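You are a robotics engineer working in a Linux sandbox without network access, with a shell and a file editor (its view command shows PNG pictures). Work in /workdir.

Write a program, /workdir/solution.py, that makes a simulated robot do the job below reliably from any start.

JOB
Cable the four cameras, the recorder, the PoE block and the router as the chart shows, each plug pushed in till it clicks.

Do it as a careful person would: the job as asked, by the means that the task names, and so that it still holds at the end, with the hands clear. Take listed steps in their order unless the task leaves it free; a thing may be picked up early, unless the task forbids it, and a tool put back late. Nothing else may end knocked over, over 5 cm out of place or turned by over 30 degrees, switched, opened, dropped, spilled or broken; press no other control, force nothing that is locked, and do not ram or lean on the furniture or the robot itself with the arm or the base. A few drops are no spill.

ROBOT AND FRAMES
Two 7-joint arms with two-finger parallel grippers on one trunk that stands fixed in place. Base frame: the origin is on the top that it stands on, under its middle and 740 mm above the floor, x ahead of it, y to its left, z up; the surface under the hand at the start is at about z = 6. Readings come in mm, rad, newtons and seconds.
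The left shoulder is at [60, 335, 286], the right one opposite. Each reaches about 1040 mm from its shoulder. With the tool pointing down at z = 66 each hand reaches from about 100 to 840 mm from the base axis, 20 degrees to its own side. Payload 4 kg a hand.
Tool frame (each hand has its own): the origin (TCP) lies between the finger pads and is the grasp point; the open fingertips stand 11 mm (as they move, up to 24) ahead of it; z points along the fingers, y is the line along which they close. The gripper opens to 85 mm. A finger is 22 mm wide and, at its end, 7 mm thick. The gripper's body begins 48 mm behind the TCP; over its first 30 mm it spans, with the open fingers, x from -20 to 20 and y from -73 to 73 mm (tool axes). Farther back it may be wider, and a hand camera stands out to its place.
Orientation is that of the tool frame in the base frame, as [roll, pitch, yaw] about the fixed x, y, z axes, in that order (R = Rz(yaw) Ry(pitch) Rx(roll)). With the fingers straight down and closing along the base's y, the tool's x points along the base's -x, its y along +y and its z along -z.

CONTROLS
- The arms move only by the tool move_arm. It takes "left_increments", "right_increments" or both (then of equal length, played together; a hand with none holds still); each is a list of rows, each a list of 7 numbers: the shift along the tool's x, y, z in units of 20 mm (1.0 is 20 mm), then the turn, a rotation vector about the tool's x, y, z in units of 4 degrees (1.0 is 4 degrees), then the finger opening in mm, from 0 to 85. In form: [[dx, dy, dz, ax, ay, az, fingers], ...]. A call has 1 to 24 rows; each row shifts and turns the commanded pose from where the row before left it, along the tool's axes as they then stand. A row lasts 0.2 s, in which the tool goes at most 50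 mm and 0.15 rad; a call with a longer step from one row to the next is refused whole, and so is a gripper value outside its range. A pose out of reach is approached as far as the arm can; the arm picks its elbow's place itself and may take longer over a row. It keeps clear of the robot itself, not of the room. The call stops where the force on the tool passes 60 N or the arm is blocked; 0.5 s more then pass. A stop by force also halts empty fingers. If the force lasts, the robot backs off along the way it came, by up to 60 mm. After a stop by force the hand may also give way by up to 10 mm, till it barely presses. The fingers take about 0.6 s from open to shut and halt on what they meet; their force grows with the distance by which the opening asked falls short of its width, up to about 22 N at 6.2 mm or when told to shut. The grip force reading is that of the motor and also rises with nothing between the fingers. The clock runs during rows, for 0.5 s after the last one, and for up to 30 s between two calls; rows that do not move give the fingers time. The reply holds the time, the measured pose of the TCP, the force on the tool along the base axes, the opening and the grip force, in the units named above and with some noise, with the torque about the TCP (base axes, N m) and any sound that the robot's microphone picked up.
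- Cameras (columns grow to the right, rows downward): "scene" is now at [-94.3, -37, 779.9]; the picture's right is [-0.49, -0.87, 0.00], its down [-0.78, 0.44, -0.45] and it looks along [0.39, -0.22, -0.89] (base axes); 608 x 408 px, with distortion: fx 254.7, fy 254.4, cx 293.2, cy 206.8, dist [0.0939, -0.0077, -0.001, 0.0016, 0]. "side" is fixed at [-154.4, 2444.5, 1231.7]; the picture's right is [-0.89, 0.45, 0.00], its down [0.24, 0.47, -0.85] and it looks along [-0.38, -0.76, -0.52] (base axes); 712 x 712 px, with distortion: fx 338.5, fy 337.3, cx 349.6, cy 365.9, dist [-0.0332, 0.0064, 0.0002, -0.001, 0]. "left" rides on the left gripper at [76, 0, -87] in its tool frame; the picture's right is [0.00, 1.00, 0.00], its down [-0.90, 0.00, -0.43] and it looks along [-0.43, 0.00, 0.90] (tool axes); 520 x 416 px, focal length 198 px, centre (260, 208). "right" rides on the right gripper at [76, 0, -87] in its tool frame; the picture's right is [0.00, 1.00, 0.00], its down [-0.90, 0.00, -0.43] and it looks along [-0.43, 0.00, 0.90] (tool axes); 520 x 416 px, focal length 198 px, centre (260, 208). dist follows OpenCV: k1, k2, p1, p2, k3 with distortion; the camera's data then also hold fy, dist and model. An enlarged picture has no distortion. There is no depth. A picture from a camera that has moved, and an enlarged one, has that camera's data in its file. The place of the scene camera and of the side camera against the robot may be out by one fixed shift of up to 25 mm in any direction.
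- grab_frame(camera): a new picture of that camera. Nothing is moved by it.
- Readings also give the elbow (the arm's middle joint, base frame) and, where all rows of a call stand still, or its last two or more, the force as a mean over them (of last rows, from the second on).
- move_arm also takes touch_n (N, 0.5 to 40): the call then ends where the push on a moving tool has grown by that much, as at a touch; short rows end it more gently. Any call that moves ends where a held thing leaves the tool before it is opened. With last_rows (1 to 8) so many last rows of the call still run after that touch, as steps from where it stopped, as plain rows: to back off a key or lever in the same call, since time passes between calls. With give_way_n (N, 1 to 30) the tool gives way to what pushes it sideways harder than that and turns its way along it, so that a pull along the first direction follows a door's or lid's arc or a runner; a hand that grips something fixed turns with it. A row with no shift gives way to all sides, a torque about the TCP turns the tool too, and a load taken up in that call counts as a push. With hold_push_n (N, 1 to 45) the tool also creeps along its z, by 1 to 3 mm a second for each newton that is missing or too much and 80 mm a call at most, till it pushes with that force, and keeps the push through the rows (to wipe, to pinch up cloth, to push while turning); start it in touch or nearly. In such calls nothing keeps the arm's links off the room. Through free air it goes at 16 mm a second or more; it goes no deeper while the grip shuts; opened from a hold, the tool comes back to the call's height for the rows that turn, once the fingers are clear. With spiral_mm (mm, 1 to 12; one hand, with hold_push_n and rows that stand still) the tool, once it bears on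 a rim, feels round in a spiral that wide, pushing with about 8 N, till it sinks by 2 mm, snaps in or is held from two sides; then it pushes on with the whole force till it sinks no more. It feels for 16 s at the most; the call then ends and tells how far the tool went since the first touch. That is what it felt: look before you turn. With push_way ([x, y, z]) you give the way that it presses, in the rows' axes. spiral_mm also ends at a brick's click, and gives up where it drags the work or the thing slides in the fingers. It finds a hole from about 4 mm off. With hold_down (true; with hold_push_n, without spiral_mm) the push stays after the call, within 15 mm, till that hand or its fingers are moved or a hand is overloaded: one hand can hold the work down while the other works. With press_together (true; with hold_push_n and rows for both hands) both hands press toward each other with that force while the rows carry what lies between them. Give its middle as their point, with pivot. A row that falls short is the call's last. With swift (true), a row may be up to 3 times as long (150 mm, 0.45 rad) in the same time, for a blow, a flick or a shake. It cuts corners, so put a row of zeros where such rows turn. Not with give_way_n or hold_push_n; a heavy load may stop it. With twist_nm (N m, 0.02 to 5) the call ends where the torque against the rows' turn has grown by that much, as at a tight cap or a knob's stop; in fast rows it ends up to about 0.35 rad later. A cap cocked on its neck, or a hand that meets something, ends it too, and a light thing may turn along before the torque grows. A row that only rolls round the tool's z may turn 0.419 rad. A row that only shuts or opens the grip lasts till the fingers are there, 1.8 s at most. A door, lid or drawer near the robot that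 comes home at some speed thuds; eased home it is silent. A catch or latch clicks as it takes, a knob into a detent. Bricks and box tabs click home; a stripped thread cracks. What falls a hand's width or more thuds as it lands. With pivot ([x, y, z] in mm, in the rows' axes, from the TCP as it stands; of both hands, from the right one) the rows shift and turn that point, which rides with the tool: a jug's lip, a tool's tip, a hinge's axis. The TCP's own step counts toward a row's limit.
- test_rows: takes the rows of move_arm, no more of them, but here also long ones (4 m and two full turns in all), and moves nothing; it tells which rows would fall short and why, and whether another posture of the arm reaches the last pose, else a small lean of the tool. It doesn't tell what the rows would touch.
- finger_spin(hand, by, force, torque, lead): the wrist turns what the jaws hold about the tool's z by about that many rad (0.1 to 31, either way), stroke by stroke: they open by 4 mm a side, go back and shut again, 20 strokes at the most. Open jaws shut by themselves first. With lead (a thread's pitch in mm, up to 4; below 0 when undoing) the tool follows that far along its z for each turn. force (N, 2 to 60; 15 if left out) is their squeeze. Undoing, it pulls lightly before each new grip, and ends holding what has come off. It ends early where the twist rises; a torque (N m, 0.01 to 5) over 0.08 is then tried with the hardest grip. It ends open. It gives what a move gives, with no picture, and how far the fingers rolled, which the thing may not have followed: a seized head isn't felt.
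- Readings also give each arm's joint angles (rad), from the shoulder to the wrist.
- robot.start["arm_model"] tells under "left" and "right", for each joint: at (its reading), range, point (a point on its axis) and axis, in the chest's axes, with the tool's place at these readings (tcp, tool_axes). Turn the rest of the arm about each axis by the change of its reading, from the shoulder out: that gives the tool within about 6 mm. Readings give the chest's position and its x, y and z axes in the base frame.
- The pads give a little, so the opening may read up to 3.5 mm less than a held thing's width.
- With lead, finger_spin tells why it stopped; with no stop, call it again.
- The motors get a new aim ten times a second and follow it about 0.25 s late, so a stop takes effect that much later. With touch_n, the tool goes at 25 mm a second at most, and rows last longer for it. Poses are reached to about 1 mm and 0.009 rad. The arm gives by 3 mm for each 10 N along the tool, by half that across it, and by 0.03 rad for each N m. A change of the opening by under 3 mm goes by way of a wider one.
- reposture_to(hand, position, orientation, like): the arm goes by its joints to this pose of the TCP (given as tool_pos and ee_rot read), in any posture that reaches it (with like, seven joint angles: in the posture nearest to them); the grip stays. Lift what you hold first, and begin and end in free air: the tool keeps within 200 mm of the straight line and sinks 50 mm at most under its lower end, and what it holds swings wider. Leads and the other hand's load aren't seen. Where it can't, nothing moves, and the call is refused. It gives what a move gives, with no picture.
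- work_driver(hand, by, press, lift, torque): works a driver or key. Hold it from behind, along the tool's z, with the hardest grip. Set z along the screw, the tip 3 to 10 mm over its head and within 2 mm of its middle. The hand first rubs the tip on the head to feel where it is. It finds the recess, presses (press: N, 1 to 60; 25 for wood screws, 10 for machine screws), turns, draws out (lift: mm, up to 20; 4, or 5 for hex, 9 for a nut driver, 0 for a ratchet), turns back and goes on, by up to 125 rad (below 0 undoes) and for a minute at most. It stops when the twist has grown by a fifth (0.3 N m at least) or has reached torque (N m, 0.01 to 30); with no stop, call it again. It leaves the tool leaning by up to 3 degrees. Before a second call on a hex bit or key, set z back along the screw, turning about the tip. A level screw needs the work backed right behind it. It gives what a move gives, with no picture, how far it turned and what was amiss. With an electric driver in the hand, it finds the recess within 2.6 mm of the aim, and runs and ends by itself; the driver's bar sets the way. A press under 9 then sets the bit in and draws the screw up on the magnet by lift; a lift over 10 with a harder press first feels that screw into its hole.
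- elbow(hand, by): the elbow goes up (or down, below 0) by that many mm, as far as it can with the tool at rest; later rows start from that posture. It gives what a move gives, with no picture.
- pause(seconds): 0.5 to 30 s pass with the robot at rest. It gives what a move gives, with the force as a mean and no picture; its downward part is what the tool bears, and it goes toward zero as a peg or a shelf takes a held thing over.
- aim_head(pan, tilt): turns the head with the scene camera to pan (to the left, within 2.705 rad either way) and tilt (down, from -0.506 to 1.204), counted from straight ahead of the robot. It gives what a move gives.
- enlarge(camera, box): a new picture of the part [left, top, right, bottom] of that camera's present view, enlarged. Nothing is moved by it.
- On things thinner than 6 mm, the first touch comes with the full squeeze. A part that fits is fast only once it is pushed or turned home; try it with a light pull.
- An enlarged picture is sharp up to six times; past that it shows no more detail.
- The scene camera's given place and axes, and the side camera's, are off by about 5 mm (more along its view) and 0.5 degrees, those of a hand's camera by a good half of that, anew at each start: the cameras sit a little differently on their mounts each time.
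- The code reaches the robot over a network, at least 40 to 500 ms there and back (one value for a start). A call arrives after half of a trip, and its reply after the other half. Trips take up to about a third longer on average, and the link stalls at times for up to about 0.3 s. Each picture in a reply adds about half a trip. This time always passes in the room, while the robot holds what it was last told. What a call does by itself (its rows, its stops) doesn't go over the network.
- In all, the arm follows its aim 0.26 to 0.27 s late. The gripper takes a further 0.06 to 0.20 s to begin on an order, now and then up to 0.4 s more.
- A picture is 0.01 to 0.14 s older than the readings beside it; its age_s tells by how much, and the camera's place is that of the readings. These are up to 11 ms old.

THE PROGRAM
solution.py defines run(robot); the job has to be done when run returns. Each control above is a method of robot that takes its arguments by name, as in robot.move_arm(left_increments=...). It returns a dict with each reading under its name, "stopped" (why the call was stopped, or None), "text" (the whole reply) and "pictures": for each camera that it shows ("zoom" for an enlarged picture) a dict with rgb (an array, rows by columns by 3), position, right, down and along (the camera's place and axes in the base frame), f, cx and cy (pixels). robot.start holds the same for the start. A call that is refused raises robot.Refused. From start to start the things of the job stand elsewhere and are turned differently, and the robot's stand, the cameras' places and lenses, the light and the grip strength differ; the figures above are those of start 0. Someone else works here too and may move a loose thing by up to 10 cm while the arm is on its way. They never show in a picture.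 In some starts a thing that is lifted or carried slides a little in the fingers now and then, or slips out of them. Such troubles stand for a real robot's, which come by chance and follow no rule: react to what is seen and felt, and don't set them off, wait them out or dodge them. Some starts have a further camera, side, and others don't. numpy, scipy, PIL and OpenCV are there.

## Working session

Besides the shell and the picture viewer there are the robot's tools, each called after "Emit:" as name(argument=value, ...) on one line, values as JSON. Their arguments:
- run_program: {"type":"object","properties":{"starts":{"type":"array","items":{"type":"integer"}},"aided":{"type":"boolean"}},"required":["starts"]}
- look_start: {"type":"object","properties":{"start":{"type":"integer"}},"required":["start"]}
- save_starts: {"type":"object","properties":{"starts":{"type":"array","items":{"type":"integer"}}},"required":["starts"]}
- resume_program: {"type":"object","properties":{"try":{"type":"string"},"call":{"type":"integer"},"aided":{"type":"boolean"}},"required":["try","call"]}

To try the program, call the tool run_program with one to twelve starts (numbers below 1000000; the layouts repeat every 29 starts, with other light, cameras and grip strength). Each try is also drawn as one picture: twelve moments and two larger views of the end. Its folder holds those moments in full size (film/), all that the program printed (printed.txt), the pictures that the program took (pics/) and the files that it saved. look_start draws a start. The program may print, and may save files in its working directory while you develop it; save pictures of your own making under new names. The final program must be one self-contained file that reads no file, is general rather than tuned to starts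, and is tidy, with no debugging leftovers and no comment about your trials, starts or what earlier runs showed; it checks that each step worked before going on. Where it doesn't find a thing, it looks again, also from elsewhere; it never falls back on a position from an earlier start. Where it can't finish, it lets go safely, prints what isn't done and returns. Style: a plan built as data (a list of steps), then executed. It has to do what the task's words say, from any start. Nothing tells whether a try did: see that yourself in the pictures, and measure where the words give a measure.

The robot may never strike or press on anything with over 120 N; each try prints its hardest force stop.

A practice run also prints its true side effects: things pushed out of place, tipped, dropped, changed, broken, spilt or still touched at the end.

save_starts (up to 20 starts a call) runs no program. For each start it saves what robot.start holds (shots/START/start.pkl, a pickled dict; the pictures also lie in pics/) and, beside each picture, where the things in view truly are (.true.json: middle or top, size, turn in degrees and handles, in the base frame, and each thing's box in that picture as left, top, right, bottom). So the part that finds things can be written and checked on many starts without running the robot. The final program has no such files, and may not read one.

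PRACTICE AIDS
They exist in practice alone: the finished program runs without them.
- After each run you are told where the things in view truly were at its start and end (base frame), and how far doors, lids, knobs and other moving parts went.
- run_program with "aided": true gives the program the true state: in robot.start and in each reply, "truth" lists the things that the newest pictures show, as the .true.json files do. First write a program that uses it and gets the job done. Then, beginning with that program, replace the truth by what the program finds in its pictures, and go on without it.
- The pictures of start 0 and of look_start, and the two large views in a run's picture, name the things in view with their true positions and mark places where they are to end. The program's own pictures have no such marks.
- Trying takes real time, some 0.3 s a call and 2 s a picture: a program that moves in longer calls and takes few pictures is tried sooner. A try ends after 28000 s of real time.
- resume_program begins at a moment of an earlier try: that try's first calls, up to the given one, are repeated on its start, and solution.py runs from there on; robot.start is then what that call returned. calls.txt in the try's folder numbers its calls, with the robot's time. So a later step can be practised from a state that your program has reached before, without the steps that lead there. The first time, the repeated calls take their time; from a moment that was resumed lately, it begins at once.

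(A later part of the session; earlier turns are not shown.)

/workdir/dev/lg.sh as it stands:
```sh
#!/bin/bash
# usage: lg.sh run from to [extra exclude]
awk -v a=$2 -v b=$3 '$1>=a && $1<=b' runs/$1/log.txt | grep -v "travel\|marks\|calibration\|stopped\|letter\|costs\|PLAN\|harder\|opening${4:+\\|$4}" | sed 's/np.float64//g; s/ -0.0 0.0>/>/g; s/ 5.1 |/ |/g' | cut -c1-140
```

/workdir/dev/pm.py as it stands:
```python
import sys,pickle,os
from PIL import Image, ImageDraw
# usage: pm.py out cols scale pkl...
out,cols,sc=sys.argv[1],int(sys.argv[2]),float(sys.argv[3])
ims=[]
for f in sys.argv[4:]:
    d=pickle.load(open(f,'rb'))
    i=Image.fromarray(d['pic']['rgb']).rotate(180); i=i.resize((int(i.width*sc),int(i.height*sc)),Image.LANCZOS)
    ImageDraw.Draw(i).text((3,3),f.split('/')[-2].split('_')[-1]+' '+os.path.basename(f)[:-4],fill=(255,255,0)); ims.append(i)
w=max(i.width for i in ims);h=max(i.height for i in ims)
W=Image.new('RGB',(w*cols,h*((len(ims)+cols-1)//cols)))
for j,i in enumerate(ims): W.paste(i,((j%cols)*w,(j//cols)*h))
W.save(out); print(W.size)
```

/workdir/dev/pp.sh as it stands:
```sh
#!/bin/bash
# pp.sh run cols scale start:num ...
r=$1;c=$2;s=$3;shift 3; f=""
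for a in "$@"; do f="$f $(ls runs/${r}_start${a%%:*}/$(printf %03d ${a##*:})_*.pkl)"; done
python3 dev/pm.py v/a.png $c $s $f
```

View /workdir/v/a.png

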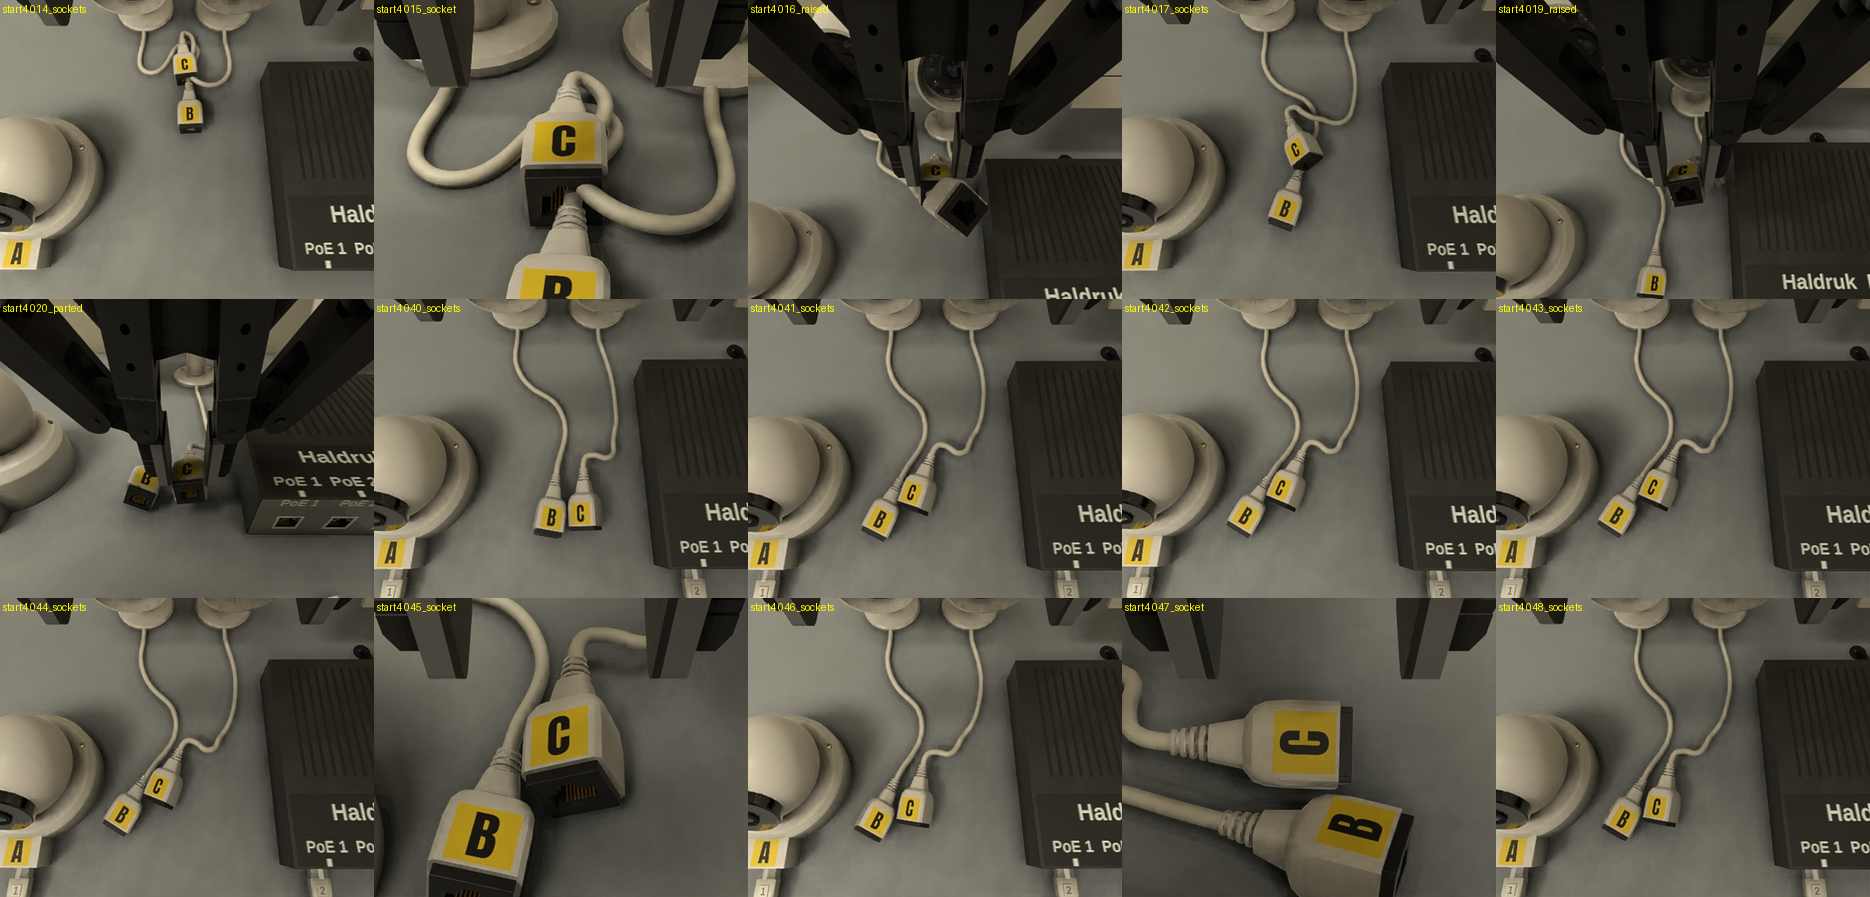

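```bash
cd /workdir && dev/lg.sh 026_start1 1030 1180 "socket <\|press " | head -50; dev/lg.sh 026_start10 561 830 "socket <\|press \|probe" | head -70; cat src/c_sockets.py
```

```text
1030.9 SEATED red recorder PoE 2
1030.9 ADVANCE red ['camera B'] call 353
1033.5 #86 survey
1033.5 plugs red [(0.67, <-56.7 86.7 4.9 | 19.9>)]
1033.5 pick 0.0 camera B <-56.7 86.7 4.9 | 19.9> True ('right', 27)
1033.5    reposture right [0.55, 0.84, -0.7, 1.29, 0.54, 1.2, 2.22] 2 34.09
1050.1 #87 above_red
1054.0 #88 behind_red
1054.0 inspect red <-55.4 87.0 4.7 | 19.8 5.0 -0.1> 0.68 0.5 0.57
1054.0 grip (28, 13, 2, 0.0)
1062.1 take right 12.9 [-0.82, -0.3, 0.46] [-0.9, 0.3, 0.0]
1064.1 #89 held_red
1064.1 held red <-1.1 -0.1 -0.5 | 0.3 8.1 -0.1> 0.43 0.41 front 2.67
1064.1 way <-150.0 -30.0 69.9 | -0.0 20.0 0.0>
1077.3 #90 sockets
1085.2 #91 socket
1085.2 socket near <104.4 85.7 8.5 | -0.7 1.5 -0.3> 0.8 lean 10
1093.0 take left 21.4 [-0.18, 0.4, -0.32] [0.2, 0.1, -0.1]
1104.1 landed <10.0 71.1 8.8 | 0.1 -0.4 -0.0> [4.2, 2.4, 0.5]
1118.4 pressed <-2.3 -1.3 0.5 | 0.2 0.4 0.1> [0.7, 2.2, 9.3]
1120.4 #92 holder
1120.4 socket held <4.0 -1.8 -0.0 | 3.4 0.0 0.0> 0.79 1.0 front -5.02
1120.4 TROUBLE the socket of camera B does not sit well in the fingers
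1134.4 #93 sockets
1141.9 #94 socket
1141.9 socket near <25.8 75.3 8.2 | 4.4 0.2 2.4> 0.8 lean 10
1149.7 take left 21.2 [-0.16, 0.58, -0.02] [0.2, 0.1, -0.5]
1157.9 landed <10.9 71.5 10.3 | 0.3 -0.7 0.0> [2.7, 0.8, -0.6]
1170.3 pressed <-2.5 -1.0 -0.3 | -0.3 0.6 -0.3> [1.3, 0.9, 5.9]
1172.3 #95 holder
1172.3 socket held <3.9 -2.1 -0.0 | 5.8 0.0 0.0> 0.78 1.0 front -5.04
1172.3 TROUBLE the socket of camera B does not sit well in the fingers
 561.2 SEATED red recorder PoE 2
 561.2 ADVANCE red ['camera B'] call 204
 563.5 #49 survey
 563.5 plugs red [(0.65, <-77.1 121.9 4.6 | 35.0>)]
 563.5 pick 0.0 camera B <-77.1 121.9 4.6 | 35.0> True ('right', 27)
 568.1 #50 above_red
 571.1 #51 behind_red
 571.1 inspect red <-77.2 121.9 4.9 | 35.4 6.0 0.3> 0.67 0.41 0.53
 571.1 grip (28, 13, 2, 0.0)
 577.9 take right 13.1 [-0.83, 0.5, -0.05] [0.4, 1.7, 0.7]
 579.7 #52 held_red
 579.7 held red <-0.2 -0.6 0.0 | 0.1 1.5 0.0> 0.48 0.54 front 3.19
 579.7 way <-150.0 -30.0 69.6 | -0.0 20.0 0.0>
 592.7 #53 sockets
 599.3 #54 socket
 599.3 socket near <7.4 124.6 8.2 | 4.8 1.1 -0.2> 0.8 lean 10
 605.8 take left 20.7 [0.14, -0.13, -1.22] [-0.4, -0.1, -0.3]
 613.4 landed <8.4 101.5 8.1 | 0.2 0.0 0.1> [0.5, 0.7, -0.6]
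 626.1 pressed <0.2 -0.3 -2.6 | -0.0 0.1 -0.1> [-0.7, -0.4, 5.7]
 627.7 #55 holder
 627.7 socket held <-0.3 -1.0 -0.0 | 0.2 0.0 -0.0> 0.81 0.82 front 1.71
 638.1 #56 held_red
 638.1 held red <-0.2 -0.2 -0.2 | 0.2 -4.4 0.0> 0.68 0.7 front 3.88
 638.1 #57 holder
 638.1 socket held <0.0 -0.0 -0.0 | -0.1 0.0 -0.0> 0.81 0.91 front 1.68
 638.1 plug from holder <1.6 -0.5 -0.0 | -0.1 -0.0 -0.0> 0.72 1.0
 638.1 notch <-0.0 -0.1 4.2 | 0.0 0.0 0.0> 0.76
 644.8 poke [0.0, 0.0] [-2.29, 0.69, -0.79] [-2.3, 0.0, 0.0] 0
 650.0 poke [0.0, 0.2] [8.55, 0.07, -0.15] [-6.5, 0.3, -0.6] 0
 659.8 poke [0.0, 0.2] [11.08, 0.44, 2.42] [-0.4, -0.4, 0.0] 0
 669.5 poke [0.0, 0.2] [11.44, 0.03, 1.29] [-1.8, -0.9, 10.4] 0
 678.8 poke [0.0, 0.4] [11.11, -0.14, -1.41] [1.9, 1.3, 4.9] 0
 688.0 poke [0.0, 0.4] [10.68, 0.11, -1.3] [4.1, 2.9, -3.3] 0
 697.3 poke [0.0, 0.4] [10.73, 0.11, -0.97] [5.4, 4.1, -6.2] 0
 704.1 #58 held_red
 704.1 held red <-0.1 0.2 1.4 | 1.0 16.9 0.1> 0.64 0.32 front 2.54
 704.1 #59 holder
 704.1 socket held <-1.8 0.1 0.0 | 0.4 -0.0 -0.0> 0.79 0.61 front 3.61
 704.1 plug from holder <-6.2 0.7 -0.0 | -0.2 -0.0 -0.0> 0.33 0.26
 704.1 notch <0.0 -1.6 -1.8 | -0.0 -0.0 -0.0> 0.44
 711.3 poke [0.0, 0.6] [3.75, 0.65, 9.08] [2.6, 1.9, -0.2] 0
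 716.1 poke [0.0, 0.6] [3.6, 1.19, 9.66] [1.5, 0.3, 1.7] 0
 721.0 poke [0.0, 0.6] [3.85, 0.88, 9.03] [1.9, -1.1, 0.2] 0
 726.1 poke [0.0, 0.6] [3.95, 0.88, 8.86] [1.7, -0.2, 0.6] 0
 730.9 poke [0.0, 0.6] [3.91, 0.82, 8.81] [1.9, -0.5, 1.0] 0
 735.7 poke [0.0, 0.6] [3.9, 0.88, 9.14] [1.3, -0.1, 1.2] 0
 740.7 poke [0.0, 0.6] [4.01, 1.27, 8.71] [1.3, -0.5, 1.2] 0
 745.4 holds [4.07, 1.31, 8.63] [1.3, 0.1, 1.0] 0
 749.7 #60 held_red
 749.7 held red <0.3 0.0 -2.0 | 1.3 3.4 -0.9> 0.6 0.39 front 1.75
 749.7 #61 holder
 749.7 socket held <-1.3 0.0 -0.0 | 0.1 -0.0 -0.0> 0.8 1.0 front 4.41
 749.7 plug from holder <-6.3 -1.5 -0.0 | -0.0 -0.0 -0.0> 0.34 0.31
 749.7 notch <0.0 -0.6 6.8 | -0.0> 0.58
 757.2 poke [0.0, 0.6] [4.68, -0.76, -6.95] [6.9, 1.1, -2.7] 0
 767.5 poke [0.2, 0.2] [5.62, -0.3, 2.35] [-0.2, -0.8, -4.8] 0
 777.7 poke [0.2, 0.2] [5.84, -0.28, 1.97] [-0.4, -1.0, -0.5] 0
 787.9 poke [0.2, 0.2] [5.7, -0.36, 1.67] [0.9, -1.1, 0.3] 0
 797.8 poke [0.2, 0.2] [5.57, 0.03, 1.94] [-0.8, -0.8, 0.5] 0
 807.6 poke [0.2, 0.2] [5.63, -0.33, 1.72] [-0.2, -2.7, 0.4] 0
 823.1 #62 held_red
 823.1 held red <0.0 0.1 -0.2 | 0.6 -1.2 -0.0> 0.51 0.18 front 1.89
 823.1 TROUBLE the red plug does not sit well in the fingers


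# ---------------------------------------------------------------- the bullet cameras' loose sockets
# A socket's origin is in its face, on the line along which a plug goes in.

SOCKETS = {'camera B', 'camera C'}
SOCKET_AXIS = 8.6
LABEL = np.array([11.6, 0, 11.2])
SOCKET = (Pattern()
          .panel((LABEL[0] - 7.5, LABEL[0] + 7.5), (-7.5, 7.5), LABEL[2], YELLOW, 1.2)
          .edge((3, -8, 10.6), (3, 8, 10.6), X, Z, BRIGHT, 1.0))
NOTCH = (Pattern()   # the top of its opening, with the slot for the latch
         .panel(0, (-1.9, 1.9), (5.3, 7.2), -BRIGHT, 0.5, '+lr')
         .edge((0, 3.6, 4.1), (0, 5.5, 4.1), -Z, -X, -BRIGHT, 0.4)
         .edge((0, -3.6, 4.1), (0, -5.5, 4.1), -Z, -X, -BRIGHT, 0.4))


def yellow(tints):
    return (tints @ YELLOW > 0.55) & (tints[..., 0] - tints[..., 1] < 0.33)


def label_mask(view, plan):
    logs, shown = plan.of(view)
    return yellow(logs - np.median(logs[shown], 0)) & shown


def letter_on(view, socket):
    """B has a bar across its middle, where C is open."""
    def shade(x, y):
        return view.sample(view.logs(), socket(LABEL + np.stack(np.meshgrid(x, y, [0]), -1)[:, :, 0]))[..., :2].mean()
    paper, stem = shade([-4, 0, 4], [-5.5, 5.5]), shade([-2, 0, 2], [1.6, 2.2])
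    note('letter', paper, stem, shade([0, 0.4, 0.8], [-1.4, -0.6, 0.2]))  #dev
    return 'B' if shade([0, 0.4, 0.8], [-1.4, -0.6, 0.2]) < (paper + stem) / 2 else 'C'


def find_sockets(view, row):
    """The poses of the sockets that lie with their labels up, by their cameras' names."""
    plan = Plan(row.p[:2] + (-70, -20), row.p[:2] + (200, 182), SOCKET_AXIS + LABEL[2], 0.5)
    patches, count = ndimage.label(ndimage.binary_fill_holes(ndimage.binary_closing(label_mask(view, plan), iterations=2)))
    found = []
    for index in range(1, count + 1):
        points = plan.points[patches == index]
        if 90 < len(points) * plan.grain ** 2 < 400:
            guesses = [Pose.at(points.mean(0), heading).ahead(*-LABEL) for heading in range(0, 360, 10)]
            guess = max(guesses, key=lambda pose: SOCKET.scores([view], pose, np.zeros((1, 6)), 1.5)[0])
            pose, score = SOCKET.fit([view], guess, (2, 2, 0, 0, 0, 8), (1.5, 0.8), 96)
            note('socket', row.inverse() * pose, score)  #dev
            if score > 0.35:
                found.append((score, letter_on(view, pose), pose))
    return {f'camera {letter}': pose for _, letter, pose in sorted(found, key=lambda entry: entry[0])}
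```

```bash
cd /workdir && dev/lg.sh 026_start10 610 700 "socket <" | head -50; grep -E "harder|stopped" runs/026_start10/log.txt | awk '$1>640 && $1<700' | cut -c1-150;  dev/pp.sh 026 5 0.72 10:55 10:56 10:57 10:58 10:59 10:60 10:61 10:63 1:90 1:92 17:53 17:54 14:112 14:113 1:93
```

```text
 613.4 landed <8.4 101.5 8.1 | 0.2 0.0 0.1> [0.5, 0.7, -0.6]
 619.3    press 31.2 [1.3, -0.1, 1.9]
 621.0    press 29.6 [0.8, 1.3, 2.8]
 622.7    press 29.2 [-0.1, 0.4, 7.9]
 624.4    press 28.8 [0.2, 0.6, 9.6]
 626.1 pressed <0.2 -0.3 -2.6 | -0.0 0.1 -0.1> [-0.7, -0.4, 5.7]
 627.7 #55 holder
 627.7 socket held <-0.3 -1.0 -0.0 | 0.2 0.0 -0.0> 0.81 0.82 front 1.71
 638.1 #56 held_red
 638.1 held red <-0.2 -0.2 -0.2 | 0.2 -4.4 0.0> 0.68 0.7 front 3.88
 638.1 #57 holder
 638.1 socket held <0.0 -0.0 -0.0 | -0.1 0.0 -0.0> 0.81 0.91 front 1.68
 638.1 plug from holder <1.6 -0.5 -0.0 | -0.1 -0.0 -0.0> 0.72 1.0
 638.1 notch <-0.0 -0.1 4.2 | 0.0 0.0 0.0> 0.76
 642.6 probe [0.0, 0.0] [-2.03, 0.7, -0.77] [-4.1, -0.3, 0.6] [2.8, 0.2, 5.9]
 644.8 poke [0.0, 0.0] [-2.29, 0.69, -0.79] [-2.3, 0.0, 0.0] 0
 647.5 probe [0.0, 0.2] [4.43, -0.06, -0.01] [-1.4, -0.3, -2.0] [1.4, -0.2, 1.1]
 650.0 poke [0.0, 0.2] [8.55, 0.07, -0.15] [-6.5, 0.3, -0.6] 0
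 657.9 probe [0.0, 0.2] [11.41, 0.39, 3.32] [-1.7, -1.6, 7.1] [-0.5, 1.2, 0.1]
 659.8 poke [0.0, 0.2] [11.08, 0.44, 2.42] [-0.4, -0.4, 0.0] 0
 668.0 probe [0.0, 0.2] [11.44, 0.31, 2.58] [3.6, 0.7, 8.9] [-5.7, -1.5, 1.9]
 669.5 poke [0.0, 0.2] [11.44, 0.03, 1.29] [-1.8, -0.9, 10.4] 0
 677.1 probe [0.0, 0.4] [11.03, 0.33, -0.79] [5.5, 1.7, 6.5] [-5.8, -1.4, -1.9]
 678.8 poke [0.0, 0.4] [11.11, -0.14, -1.41] [1.9, 1.3, 4.9] 0
 686.2 probe [0.0, 0.4] [11.18, 0.11, -0.42] [8.1, 4.0, -1.5] [-7.4, -3.8, 0.9]
 688.0 poke [0.0, 0.4] [10.68, 0.11, -1.3] [4.1, 2.9, -3.3] 0
 695.6 probe [0.0, 0.4] [10.74, -0.05, -0.05] [10.7, 4.0, -6.2] [-8.2, -5.1, 6.5]
 697.3 poke [0.0, 0.4] [10.73, 0.11, -0.97] [5.4, 4.1, -6.2] 0
 644.8    stopped right the force on the tool changed by as much as was asked; the c <335.7 155.6 35.2 | -179.8 24.1 -179.9> [-2.3, 0.0, 0.0]
 652.1 harder [12.4, 0.45, 1.03] [-10.5, -1.1, 0.5] 0
 659.8    stopped right the force on the tool changed by as much as was asked; the c <349.5 154.9 37.5 | -179.9 25.2 179.7> [-0.4, -0.4, 0.0]
 661.7 harder [11.33, 0.04, 2.74] [-6.2, -0.8, 3.1] 0
 671.3 harder [10.98, 0.12, -0.13] [-6.7, -1.7, 11.7] 0
 680.5 harder [10.55, -0.11, -1.3] [-1.0, 0.9, 2.4] 0
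 689.8 harder [10.77, 0.41, -1.62] [-2.0, 3.1, -2.4] 0
 699.2 harder [10.44, -0.2, -0.93] [-0.5, 4.5, -5.9] 0
(1870, 897)
```

View /workdir/v/a.png

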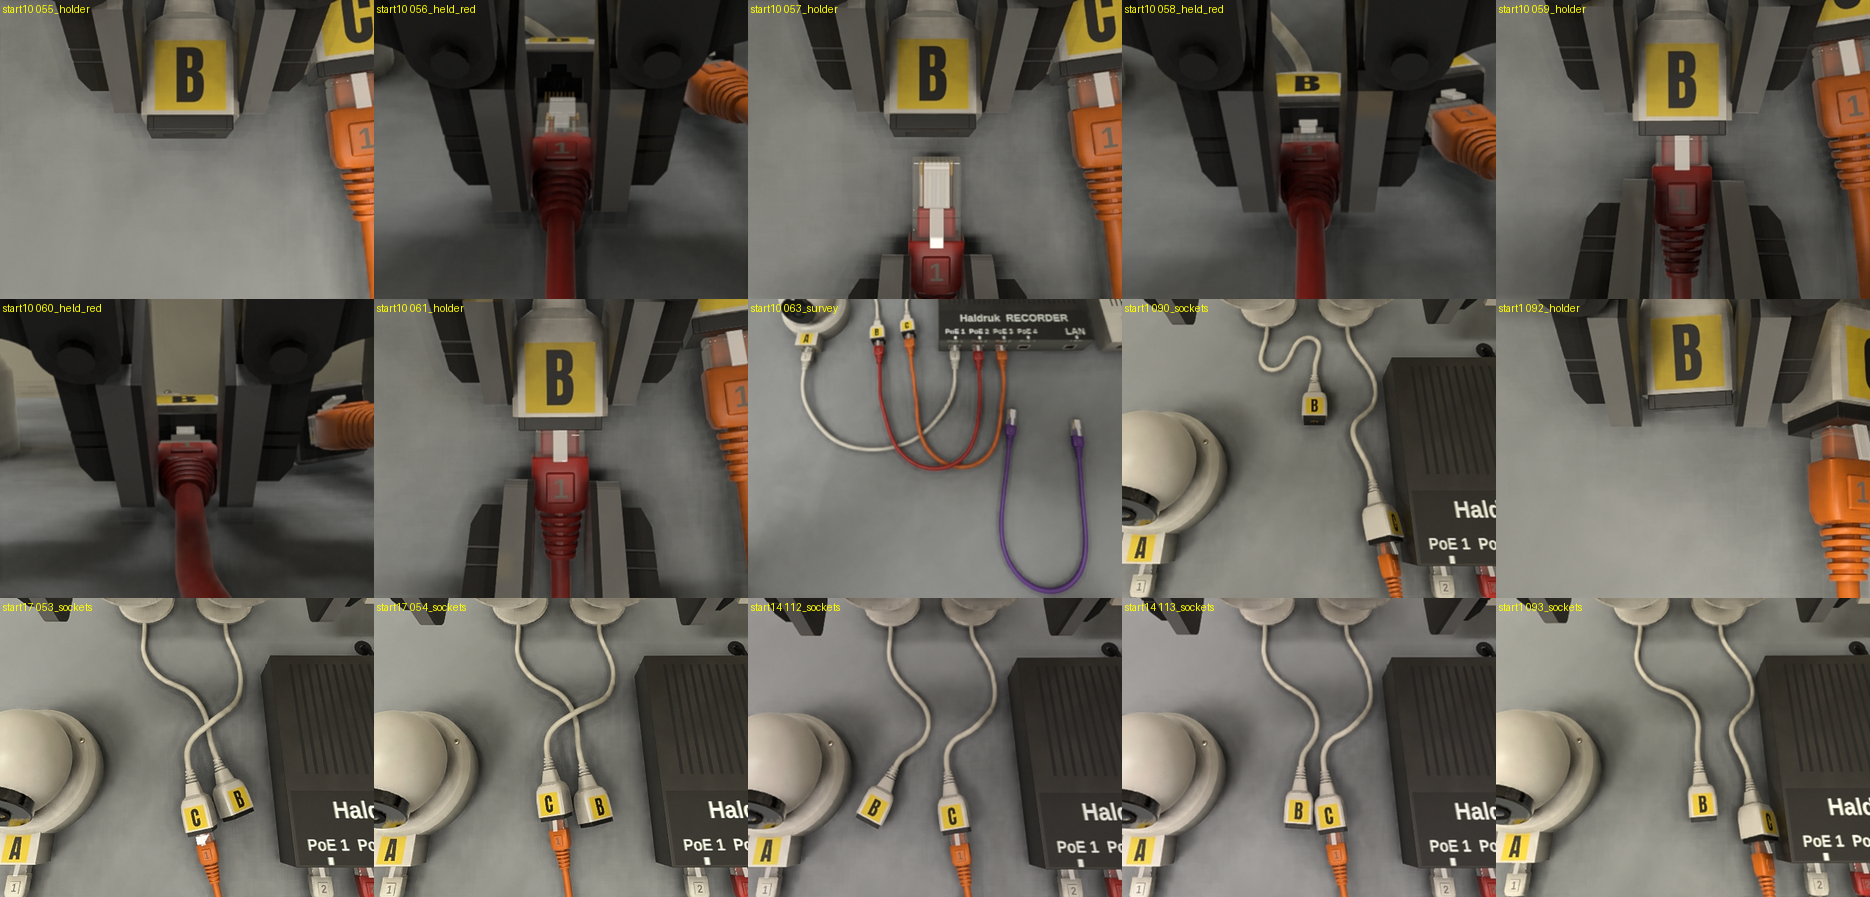

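```bash
cd /workdir && dev/lg.sh 026_start5 67 300 "socket <" | head -40; dev/lg.sh 026_start14 546 850 "socket <\|press \|probe" | head -50; dev/pp.sh 026 5 0.72 5:11 5:12 5:13 5:20 5:21 5:25 5:28 5:31 5:39 14:11 14:12 14:52 14:53 14:56 14:60
```

```text
  67.8 #13 survey
  78.5 #14 sockets
  84.3 SLIDE [36.1, 50.66, 7.95] [-15.07, 44.98, 0.0] [-1.61, 0.24, -0.6]
  88.1 slid [-16.41, 44.74, -3.0] [0.3, -0.6, -0.3]
  92.1 #15 sockets
  92.1 ADVANCE white ['camera A', 'recorder PoE 1'] call 42
  94.8 #16 survey
  94.8 plugs white [(0.72, <-206.0 -73.6 4.3 | -61.0>)]
 102.6 #17 survey
 102.6 plugs white [(0.61, <-207.2 -71.4 4.3 | -61.0>)]
 102.6 pick 0.44 recorder PoE 1 <-206.0 -73.6 4.3 | -61.0> True ('right', 0)
 108.6 #18 above_white
 111.0 #19 behind_white
 111.0 inspect white <-206.1 -70.9 9.2 | -61.4 -1.6 -4.9> 0.76 0.68 0.66
 111.0 grip (19, 13, (5.499999999999999), 3)
 117.3 take right 14.1 [-0.05, 2.35, -0.53] [-0.2, -0.6, 0.3]
 118.9 #20 held_white
 118.9 held white <-0.9 0.6 -0.8 | 0.8 -0.7 -2.3> 0.6 0.85 front 1.73
 118.9 way <-42.3 -25.0 44.3 | -0.0>
 155.2 #21 held_white
 155.2 held white <-0.0 0.5 -0.2 | -0.5 -0.5 -0.7> 0.67 0.81 front 1.98
 159.0 poke [0.0, 0.0] [-0.49, 0.18, 0.22] [-1.0, -0.5, -0.2] 0
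 161.6 poke [0.0, -0.6] [-0.56, -0.11, -0.23] [-0.1, 0.3, 0.3] 0
 164.0 poke [-0.2, 1.0] [-0.55, 0.01, -0.21] [0.1, 0.0, -1.1] 0
 166.4 poke [-0.2, 1.0] [-0.38, 0.1, 1.2] [-0.2, 0.8, -1.1] 0
 169.4 poke [0.0, -1.2] [-0.5, -0.63, -1.53] [-2.1, 0.4, -0.2] 0
 171.9 poke [0.4, -1.0] [-0.46, 0.4, -0.97] [-1.5, 0.0, -0.5] 0
 174.5 poke [-0.8, 0.6] [-0.35, -1.54, 0.53] [-0.3, -0.2, -0.2] 0
 176.5 #22 held_white
 176.5 held white <0.3 0.4 -0.2 | -0.3 -0.7 -0.6> 0.69 0.81 front 1.98
 180.2 poke [-0.4, 0.6] [-0.14, -0.33, 0.43] [-0.4, 0.4, -0.8] 0
 182.7 poke [0.8, 0.4] [0.11, 1.27, -0.55] [-0.7, 0.2, -0.4] 0
 185.3 poke [-0.6, -0.8] [0.03, -0.69, -0.48] [-0.3, -0.4, -0.1] 0
 187.9 poke [0.8, 0.8] [0.01, 0.98, 0.89] [-1.3, -0.1, -0.2] 0
 190.6 poke [-0.4, 1.6] [-0.07, -0.87, 0.52] [-0.9, -0.5, -0.8] 0
 193.5 poke [0.2, -1.6] [0.16, 0.01, -2.27] [-1.1, -0.2, -0.5] 0
 196.3 poke [-0.2, 1.8] [-0.04, -0.27, 1.49] [-0.2, 0.2, -0.3] 0
 198.3 #23 held_white
 198.3 held white <0.1 0.4 -0.2 | -0.1 0.4 -1.2> 0.69 0.86 front 1.7
 203.2 poke [0.2, -0.8] [12.65, 0.2, -0.73] [-6.7, -1.5, -1.1] 1
 546.5 SEATED orange camera C
 546.5 ADVANCE black ['recorder LAN', 'router 1'] call 196
 553.3 #51 survey
 553.3 plugs black []
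 553.3    reposture right [-1.7, 0.36, -1.71, 1.91, -2.77, -1.3, -0.12] 2 37.75
 568.8 #52 survey
 568.8 plugs black [(0.76, <-180.6 -537.0 5.0 | -34.1>), (0.74, <-129.2 -461.2 5.0 | -34.3>)]
 568.8 pick 1.48 router 1 <-180.6 -537.0 5.0 | -34.1> True ('right', -10)
 568.8 TROUBLE the right arm has no room for its way
 568.8 ADVANCE black ['recorder LAN', 'router 1'] call 204
 568.8    reposture right [-0.49, 0.38, -1.46, 1.81, -2.75, -1.31, -1.07] 2 37.75
 585.9 #53 survey
 585.9 plugs black []
 585.9    reposture right [-1.7, 0.36, -1.71, 1.91, -2.77, -1.3, -0.12] 2 37.75
 595.1 #54 survey
 595.1 plugs black [(0.77, <-180.6 -537.1 5.0 | -34.2>), (0.74, <-129.3 -461.2 5.0 | -34.2>)]
 595.1 pick 4.0 recorder LAN <-129.3 -461.2 5.0 | -34.2> True None
 595.1    reposture right [-0.9, 0.42, -0.62, 2.03, 0.21, 0.98, 2.7] 4 31.53
 628.7 #55 above_black
 632.3 #56 behind_black
 632.3 inspect black <-128.9 -461.4 3.4 | -34.2 -0.1 0.7> 0.65 0.75 0.71
 632.3 grip None
 632.3 RELAY right 28 13 -12.0 to <-152.1 -370.0 5.0 | -0.0>
 632.3    reposture right [0.64, 0.66, 1.51, 2.27, -0.65, 1.16, -2.44] 2 10.22
 662.9 take right 13.4 [-0.44, -0.52, 0.16] [0.2, -0.1, 0.4]
 702.4 ADVANCE black ['recorder LAN', 'router 1'] call 235
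 702.4    reposture right [-0.5, 0.38, -1.46, 1.81, 0.39, 1.31, 2.08] 2 37.75
 718.9 #57 survey
 718.9 plugs black [(0.58, <-151.9 -371.0 5.0 | 2.8>)]
 718.9    reposture right [-1.42, 0.36, -1.81, 1.95, 0.36, 1.3, 2.63] 2 37.75
 727.2 #58 survey
 727.2 plugs black [(0.73, <-152.4 -370.8 5.0 | -0.4>), (0.72, <-145.0 -450.5 5.0 | 5.3>)]
 727.2 pick 1.49 router 1 <-145.0 -450.5 5.0 | 5.3> True ('right', -10)
 727.2    reposture right [0.71, 0.48, 1.22, 2.17, -0.43, 1.0, -2.28] 2 22.38
 750.9 #59 above_black
 754.4 #60 behind_black
 754.4 inspect black <-144.8 -451.0 4.1 | 5.1 0.7 1.5> 0.6 0.7 0.7
 754.4 grip None
 754.4 RELAY right 16 5 -25.0 to <-80.0 -357.0 5.0 | -0.0>
 768.7 take right 3.9 [-0.06, -0.05, 0.09] [-1.2, -0.3, 0.3]
 807.6 ADVANCE black ['recorder LAN', 'router 1'] call 259
 807.6    reposture right [-0.5, 0.38, -1.46, 1.81, 0.39, 1.31, 2.08] 2 37.75
 825.3 #61 survey
 825.3 plugs black [(0.53, <-74.7 -351.5 5.0 | 6.9>), (0.44, <-56.3 -367.2 5.0 | 14.9>)]
 825.3    reposture right [-1.37, 0.36, -1.81, 1.95, 0.36, 1.3, 2.59] 2 37.75
 833.5 #62 survey
 833.5 plugs black [(0.45, <-197.1 -364.6 5.0 | 1.4>), (0.42, <-120.1 -359.0 5.0 | -179.5>)]
 833.5 pick 3.44 recorder LAN <-74.7 -351.5 5.0 | 6.9> True ('right', 0)
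 840.5 #63 above_black
 844.3 #64 behind_black
(1870, 897)
```

View /workdir/v/a.png

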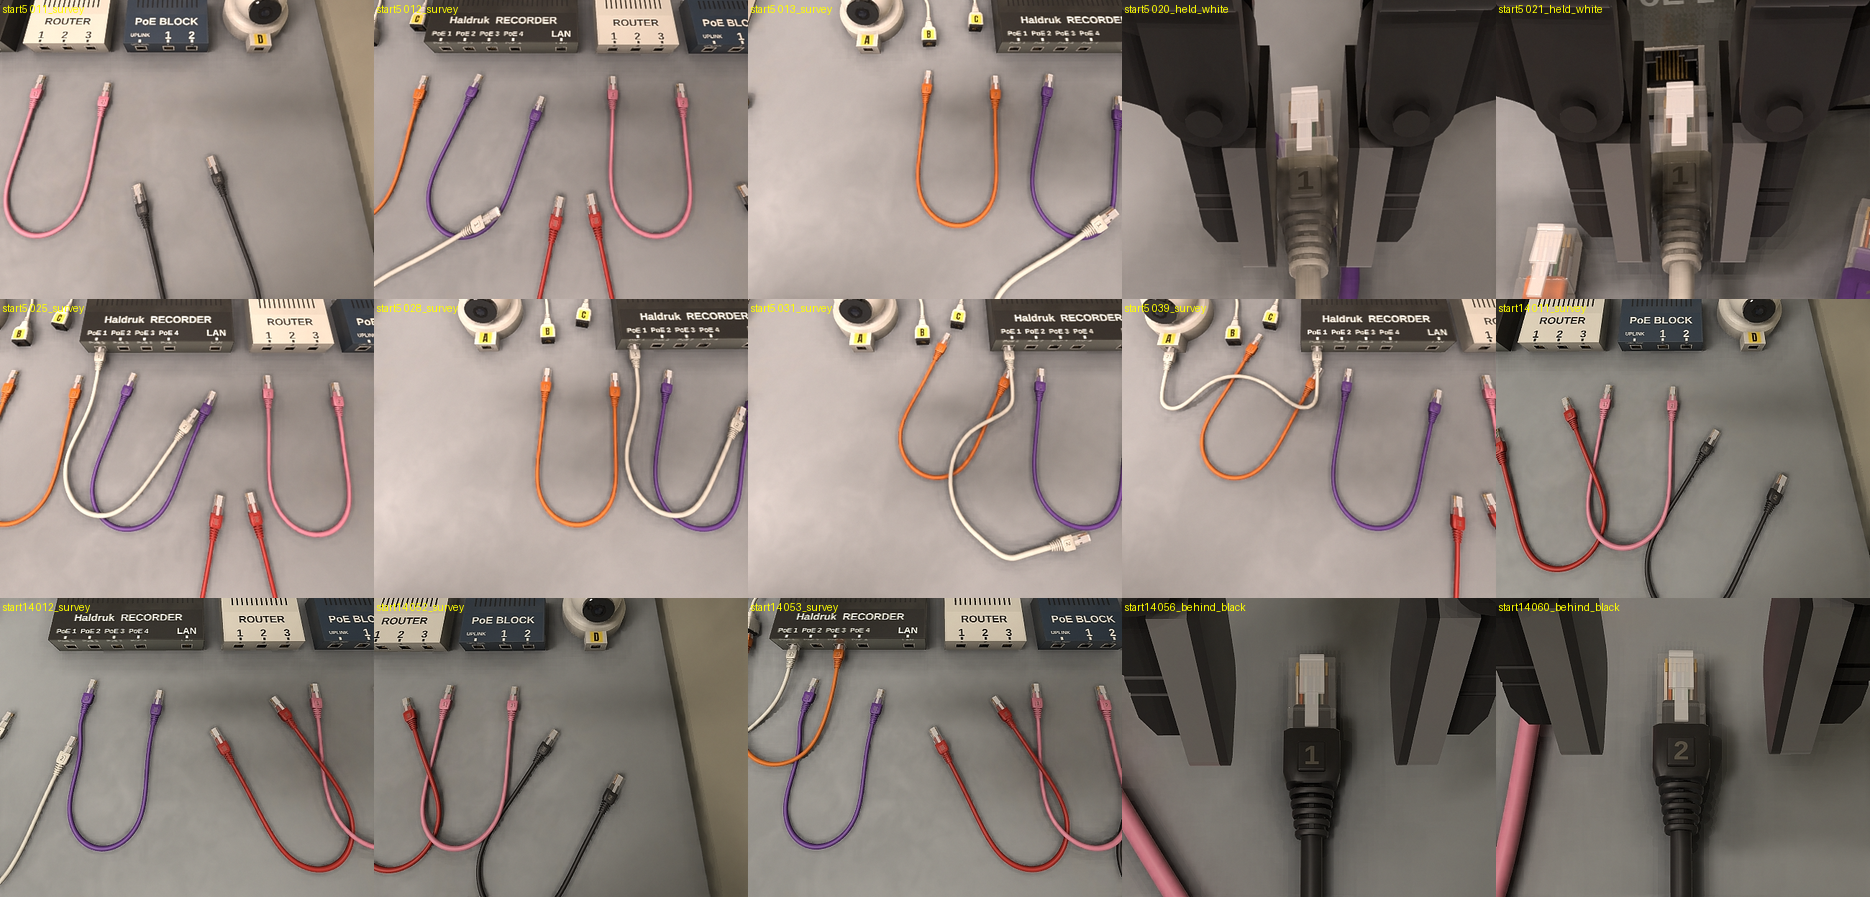

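```bash
cd /workdir && grep -h "survey" runs/026_start14/log.txt | awk '$1>800{printf "%s%s ", $1,$2}'; echo; grep -h "survey" runs/026_start5/log.txt | awk '$1>640{printf "%s%s ", $1,$2}'; echo;  grep -h "survey" runs/026_start9/log.txt | awk '$1>230{printf "%s%s ", $1,$2}'; echo; dev/lg.sh 026_start9 238 470 "socket <\|press \|probe" | head -60
```

```text
825.3#61 833.5#62 881.8#65 886.3#66 951.5#69 959.8#70 1002.3#73 1089.2#78 1120.3#81 1145.4#84 1170.5#86 1195.2#89 1231.4#92 1235.5#93 1242.7#94 1247.1#95 1254.7#96 1259.0#97 1361.0#99 1365.2#100 1443.2#103 1533.4#108 1620.1#117 1624.3#118 1702.8#123 1767.9#129 1815.4#132 1862.4#135 
644.5#55 679.1#58 693.3#59 763.5#62 767.1#63 837.5#66 841.8#67 856.7#68 877.2#69 881.5#70 896.4#71 917.8#72 977.9#75 992.4#76 1007.4#77 1066.8#80 1072.9#81 1081.0#82 1084.4#83 1145.3#87 1228.4#92 1276.1#97 1281.8#98 1292.0#99 1295.3#100 1304.0#101 1307.2#102 1322.9#104 1328.6#105 1410.2#107 1477.5#112 1576.9#119 1580.6#120 1650.6#125 1722.5#130 1755.7#135 1777.5#137 1802.6#140 1824.0#142 1849.2#145 1873.2#148 1898.3#151 
240.3#30 277.4#33 310.3#35 446.7#44 502.0#47 524.1#49 531.2#50 603.8#55 626.1#58 683.3#61 739.3#64 763.0#68 823.8#71 838.2#72 914.7#75 977.5#80 1000.9#83 1025.1#86 1047.4#89 1080.4#91 1156.9#96 1163.1#97 1170.5#98 1233.2#100 1271.0#105 1289.3#106 1357.1#111 1377.4#114 1397.6#117 1426.8#119 1447.5#122 1481.1#124 1485.5#125 1539.6#128 1543.6#129 1567.1#131 1621.3#134 1659.9#137 1682.7#139 1705.3#141 1782.2#146 1835.4#149 1877.6#151 
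 238.0 SEATED orange recorder PoE 3
 238.0 ADVANCE orange ['camera C'] call 88
 240.3 #30 survey
 240.3 plugs orange [(0.66, <-123.9 51.7 4.5 | 41.3>)]
 240.3 pick 7 camera C <-123.9 51.7 4.5 | 41.3> True ('right', 27)
 250.2 #31 above_orange
 253.3 #32 behind_orange
 253.3 inspect orange <-124.4 51.5 4.4 | 41.5 4.0 -0.1> 0.64 0.47 0.47
 253.3 grip None
 253.3 RELAY left 19 13 0.0 to <-68.1 97.6 4.5 | -0.0>
 266.8 touched [-1.12, -0.26, 7.12]
 267.7 TROUBLE something lay in the fingers' way
 275.0 ADVANCE orange ['camera C'] call 102
 277.4 #33 survey
 277.4 plugs orange [(0.55, <-124.9 51.8 4.5 | 43.7>)]
 277.4 pick 7.5 camera C <-124.9 51.8 4.5 | 43.7> False None
 282.1 #34 above_orange
 282.1 grip False
 282.1 RELAY left 16 5 0.0 to <-56.1 97.6 4.5 | 0.0>
 291.3 take left 3.9 [-0.14, -0.36, 0.15] [0.3, 0.3, 0.4]
 307.8 ADVANCE orange ['camera C'] call 115
 310.3 #35 survey
 310.3 plugs orange [(0.68, <-53.7 87.3 4.5 | 30.0>)]
 310.3 pick 0.0 camera C <-53.7 87.3 4.5 | 30.0> True ('right', 27)
 320.2 #36 above_orange
 323.2 #37 behind_orange
 323.2 inspect orange <-54.0 87.5 4.4 | 29.3 0.7 -1.1> 0.73 0.63 0.65
 323.2 grip (28, 13, 2, 0.0)
 330.1 take right 13.8 [0.07, 0.51, -0.84] [0.7, 0.0, 0.7]
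 331.8 #38 held_orange
 331.8 held orange <-0.8 -0.1 -0.2 | 0.5 0.5 -0.4> 0.53 0.78 front 4.64
 331.8 way <-150.0 -30.0 69.5 | 0.0 20.0 0.0>
 343.6 #39 sockets
 349.8 #40 socket
 349.8 socket near <112.8 81.0 8.6 | 6.7 1.3 0.0> 0.81 lean 10
 356.3 take left 20.8 [0.12, 0.39, -1.02] [0.3, -0.1, -0.1]
 358.3 TROUBLE the left hand lost what it held
 366.0 #41 sockets
 372.9 #42 socket
 372.9 socket near <111.7 81.1 8.2 | 7.3 1.9 0.9> 0.81 lean 10
 379.7 take left 20.7 [0.26, 0.37, 0.08] [0.2, -0.3, 0.2]
 390.5 landed <7.5 70.6 8.3 | 0.1 -0.1 -0.1> [0.0, 0.6, -0.9]
 408.5 pressed <0.4 -0.5 -5.3 | 0.0 0.4 -0.1> [-0.7, -0.1, 7.9]
 410.2 #43 holder
 410.2 socket held <-2.6 -0.4 -0.0 | 0.7 -0.0 -0.0> 0.79 1.0 front 4.24
 418.9 TROUBLE a cable was caught on its way
 430.4    HEARD thud
 440.0 ADVANCE orange ['camera C'] call 172
 446.7 #44 survey
 446.7 plugs orange [(0.45, <-53.7 15.2 4.5 | 23.5>)]
 446.7 pick 7 camera C <-53.7 15.2 4.5 | 23.5> True ('right', 27)
 457.1 #45 above_orange
 460.3 #46 behind_orange
 460.3 inspect orange <-59.0 17.6 11.0 | 30.3 8.6 26.0> 0.35 0.17 0.18
 460.3 grip False
 460.3 TROUBLE the orange plug cannot be laid elsewhere
```

```bash
cd /workdir && dev/pp.sh 026 5 0.72 14:61 14:65 14:69 14:73 14:92 14:99 14:129 14:135 5:58 5:62 5:66 5:75 5:92 5:119 5:151 9:30 9:35 9:44 9:106 9:151; awk '$1>=408 && $1<=432' runs/026_start9/log.txt | cut -c1-170
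```

```text
(1870, 1196)
 408.5 pressed <0.4 -0.5 -5.3 | 0.0 0.4 -0.1> [-0.7, -0.1, 7.9]
 410.2 #43 holder
 410.2 socket held <-2.6 -0.4 -0.0 | 0.7 -0.0 -0.0> 0.79 1.0 front 4.24
 418.9    stopped right the force on the tool changed by as much as was asked; the c <371.2 224.2 34.4 | 179.9 27.0 179.8> [-1.3, 0.4, 3.1]
 418.9 TROUBLE a cable was caught on its way
 423.0    stopped right the force on the tool changed by as much as was asked; the c <342.3 223.4 34.3 | 179.6 27.3 179.7> [0.9, -0.2, 3.0]
 430.4    HEARD thud
```

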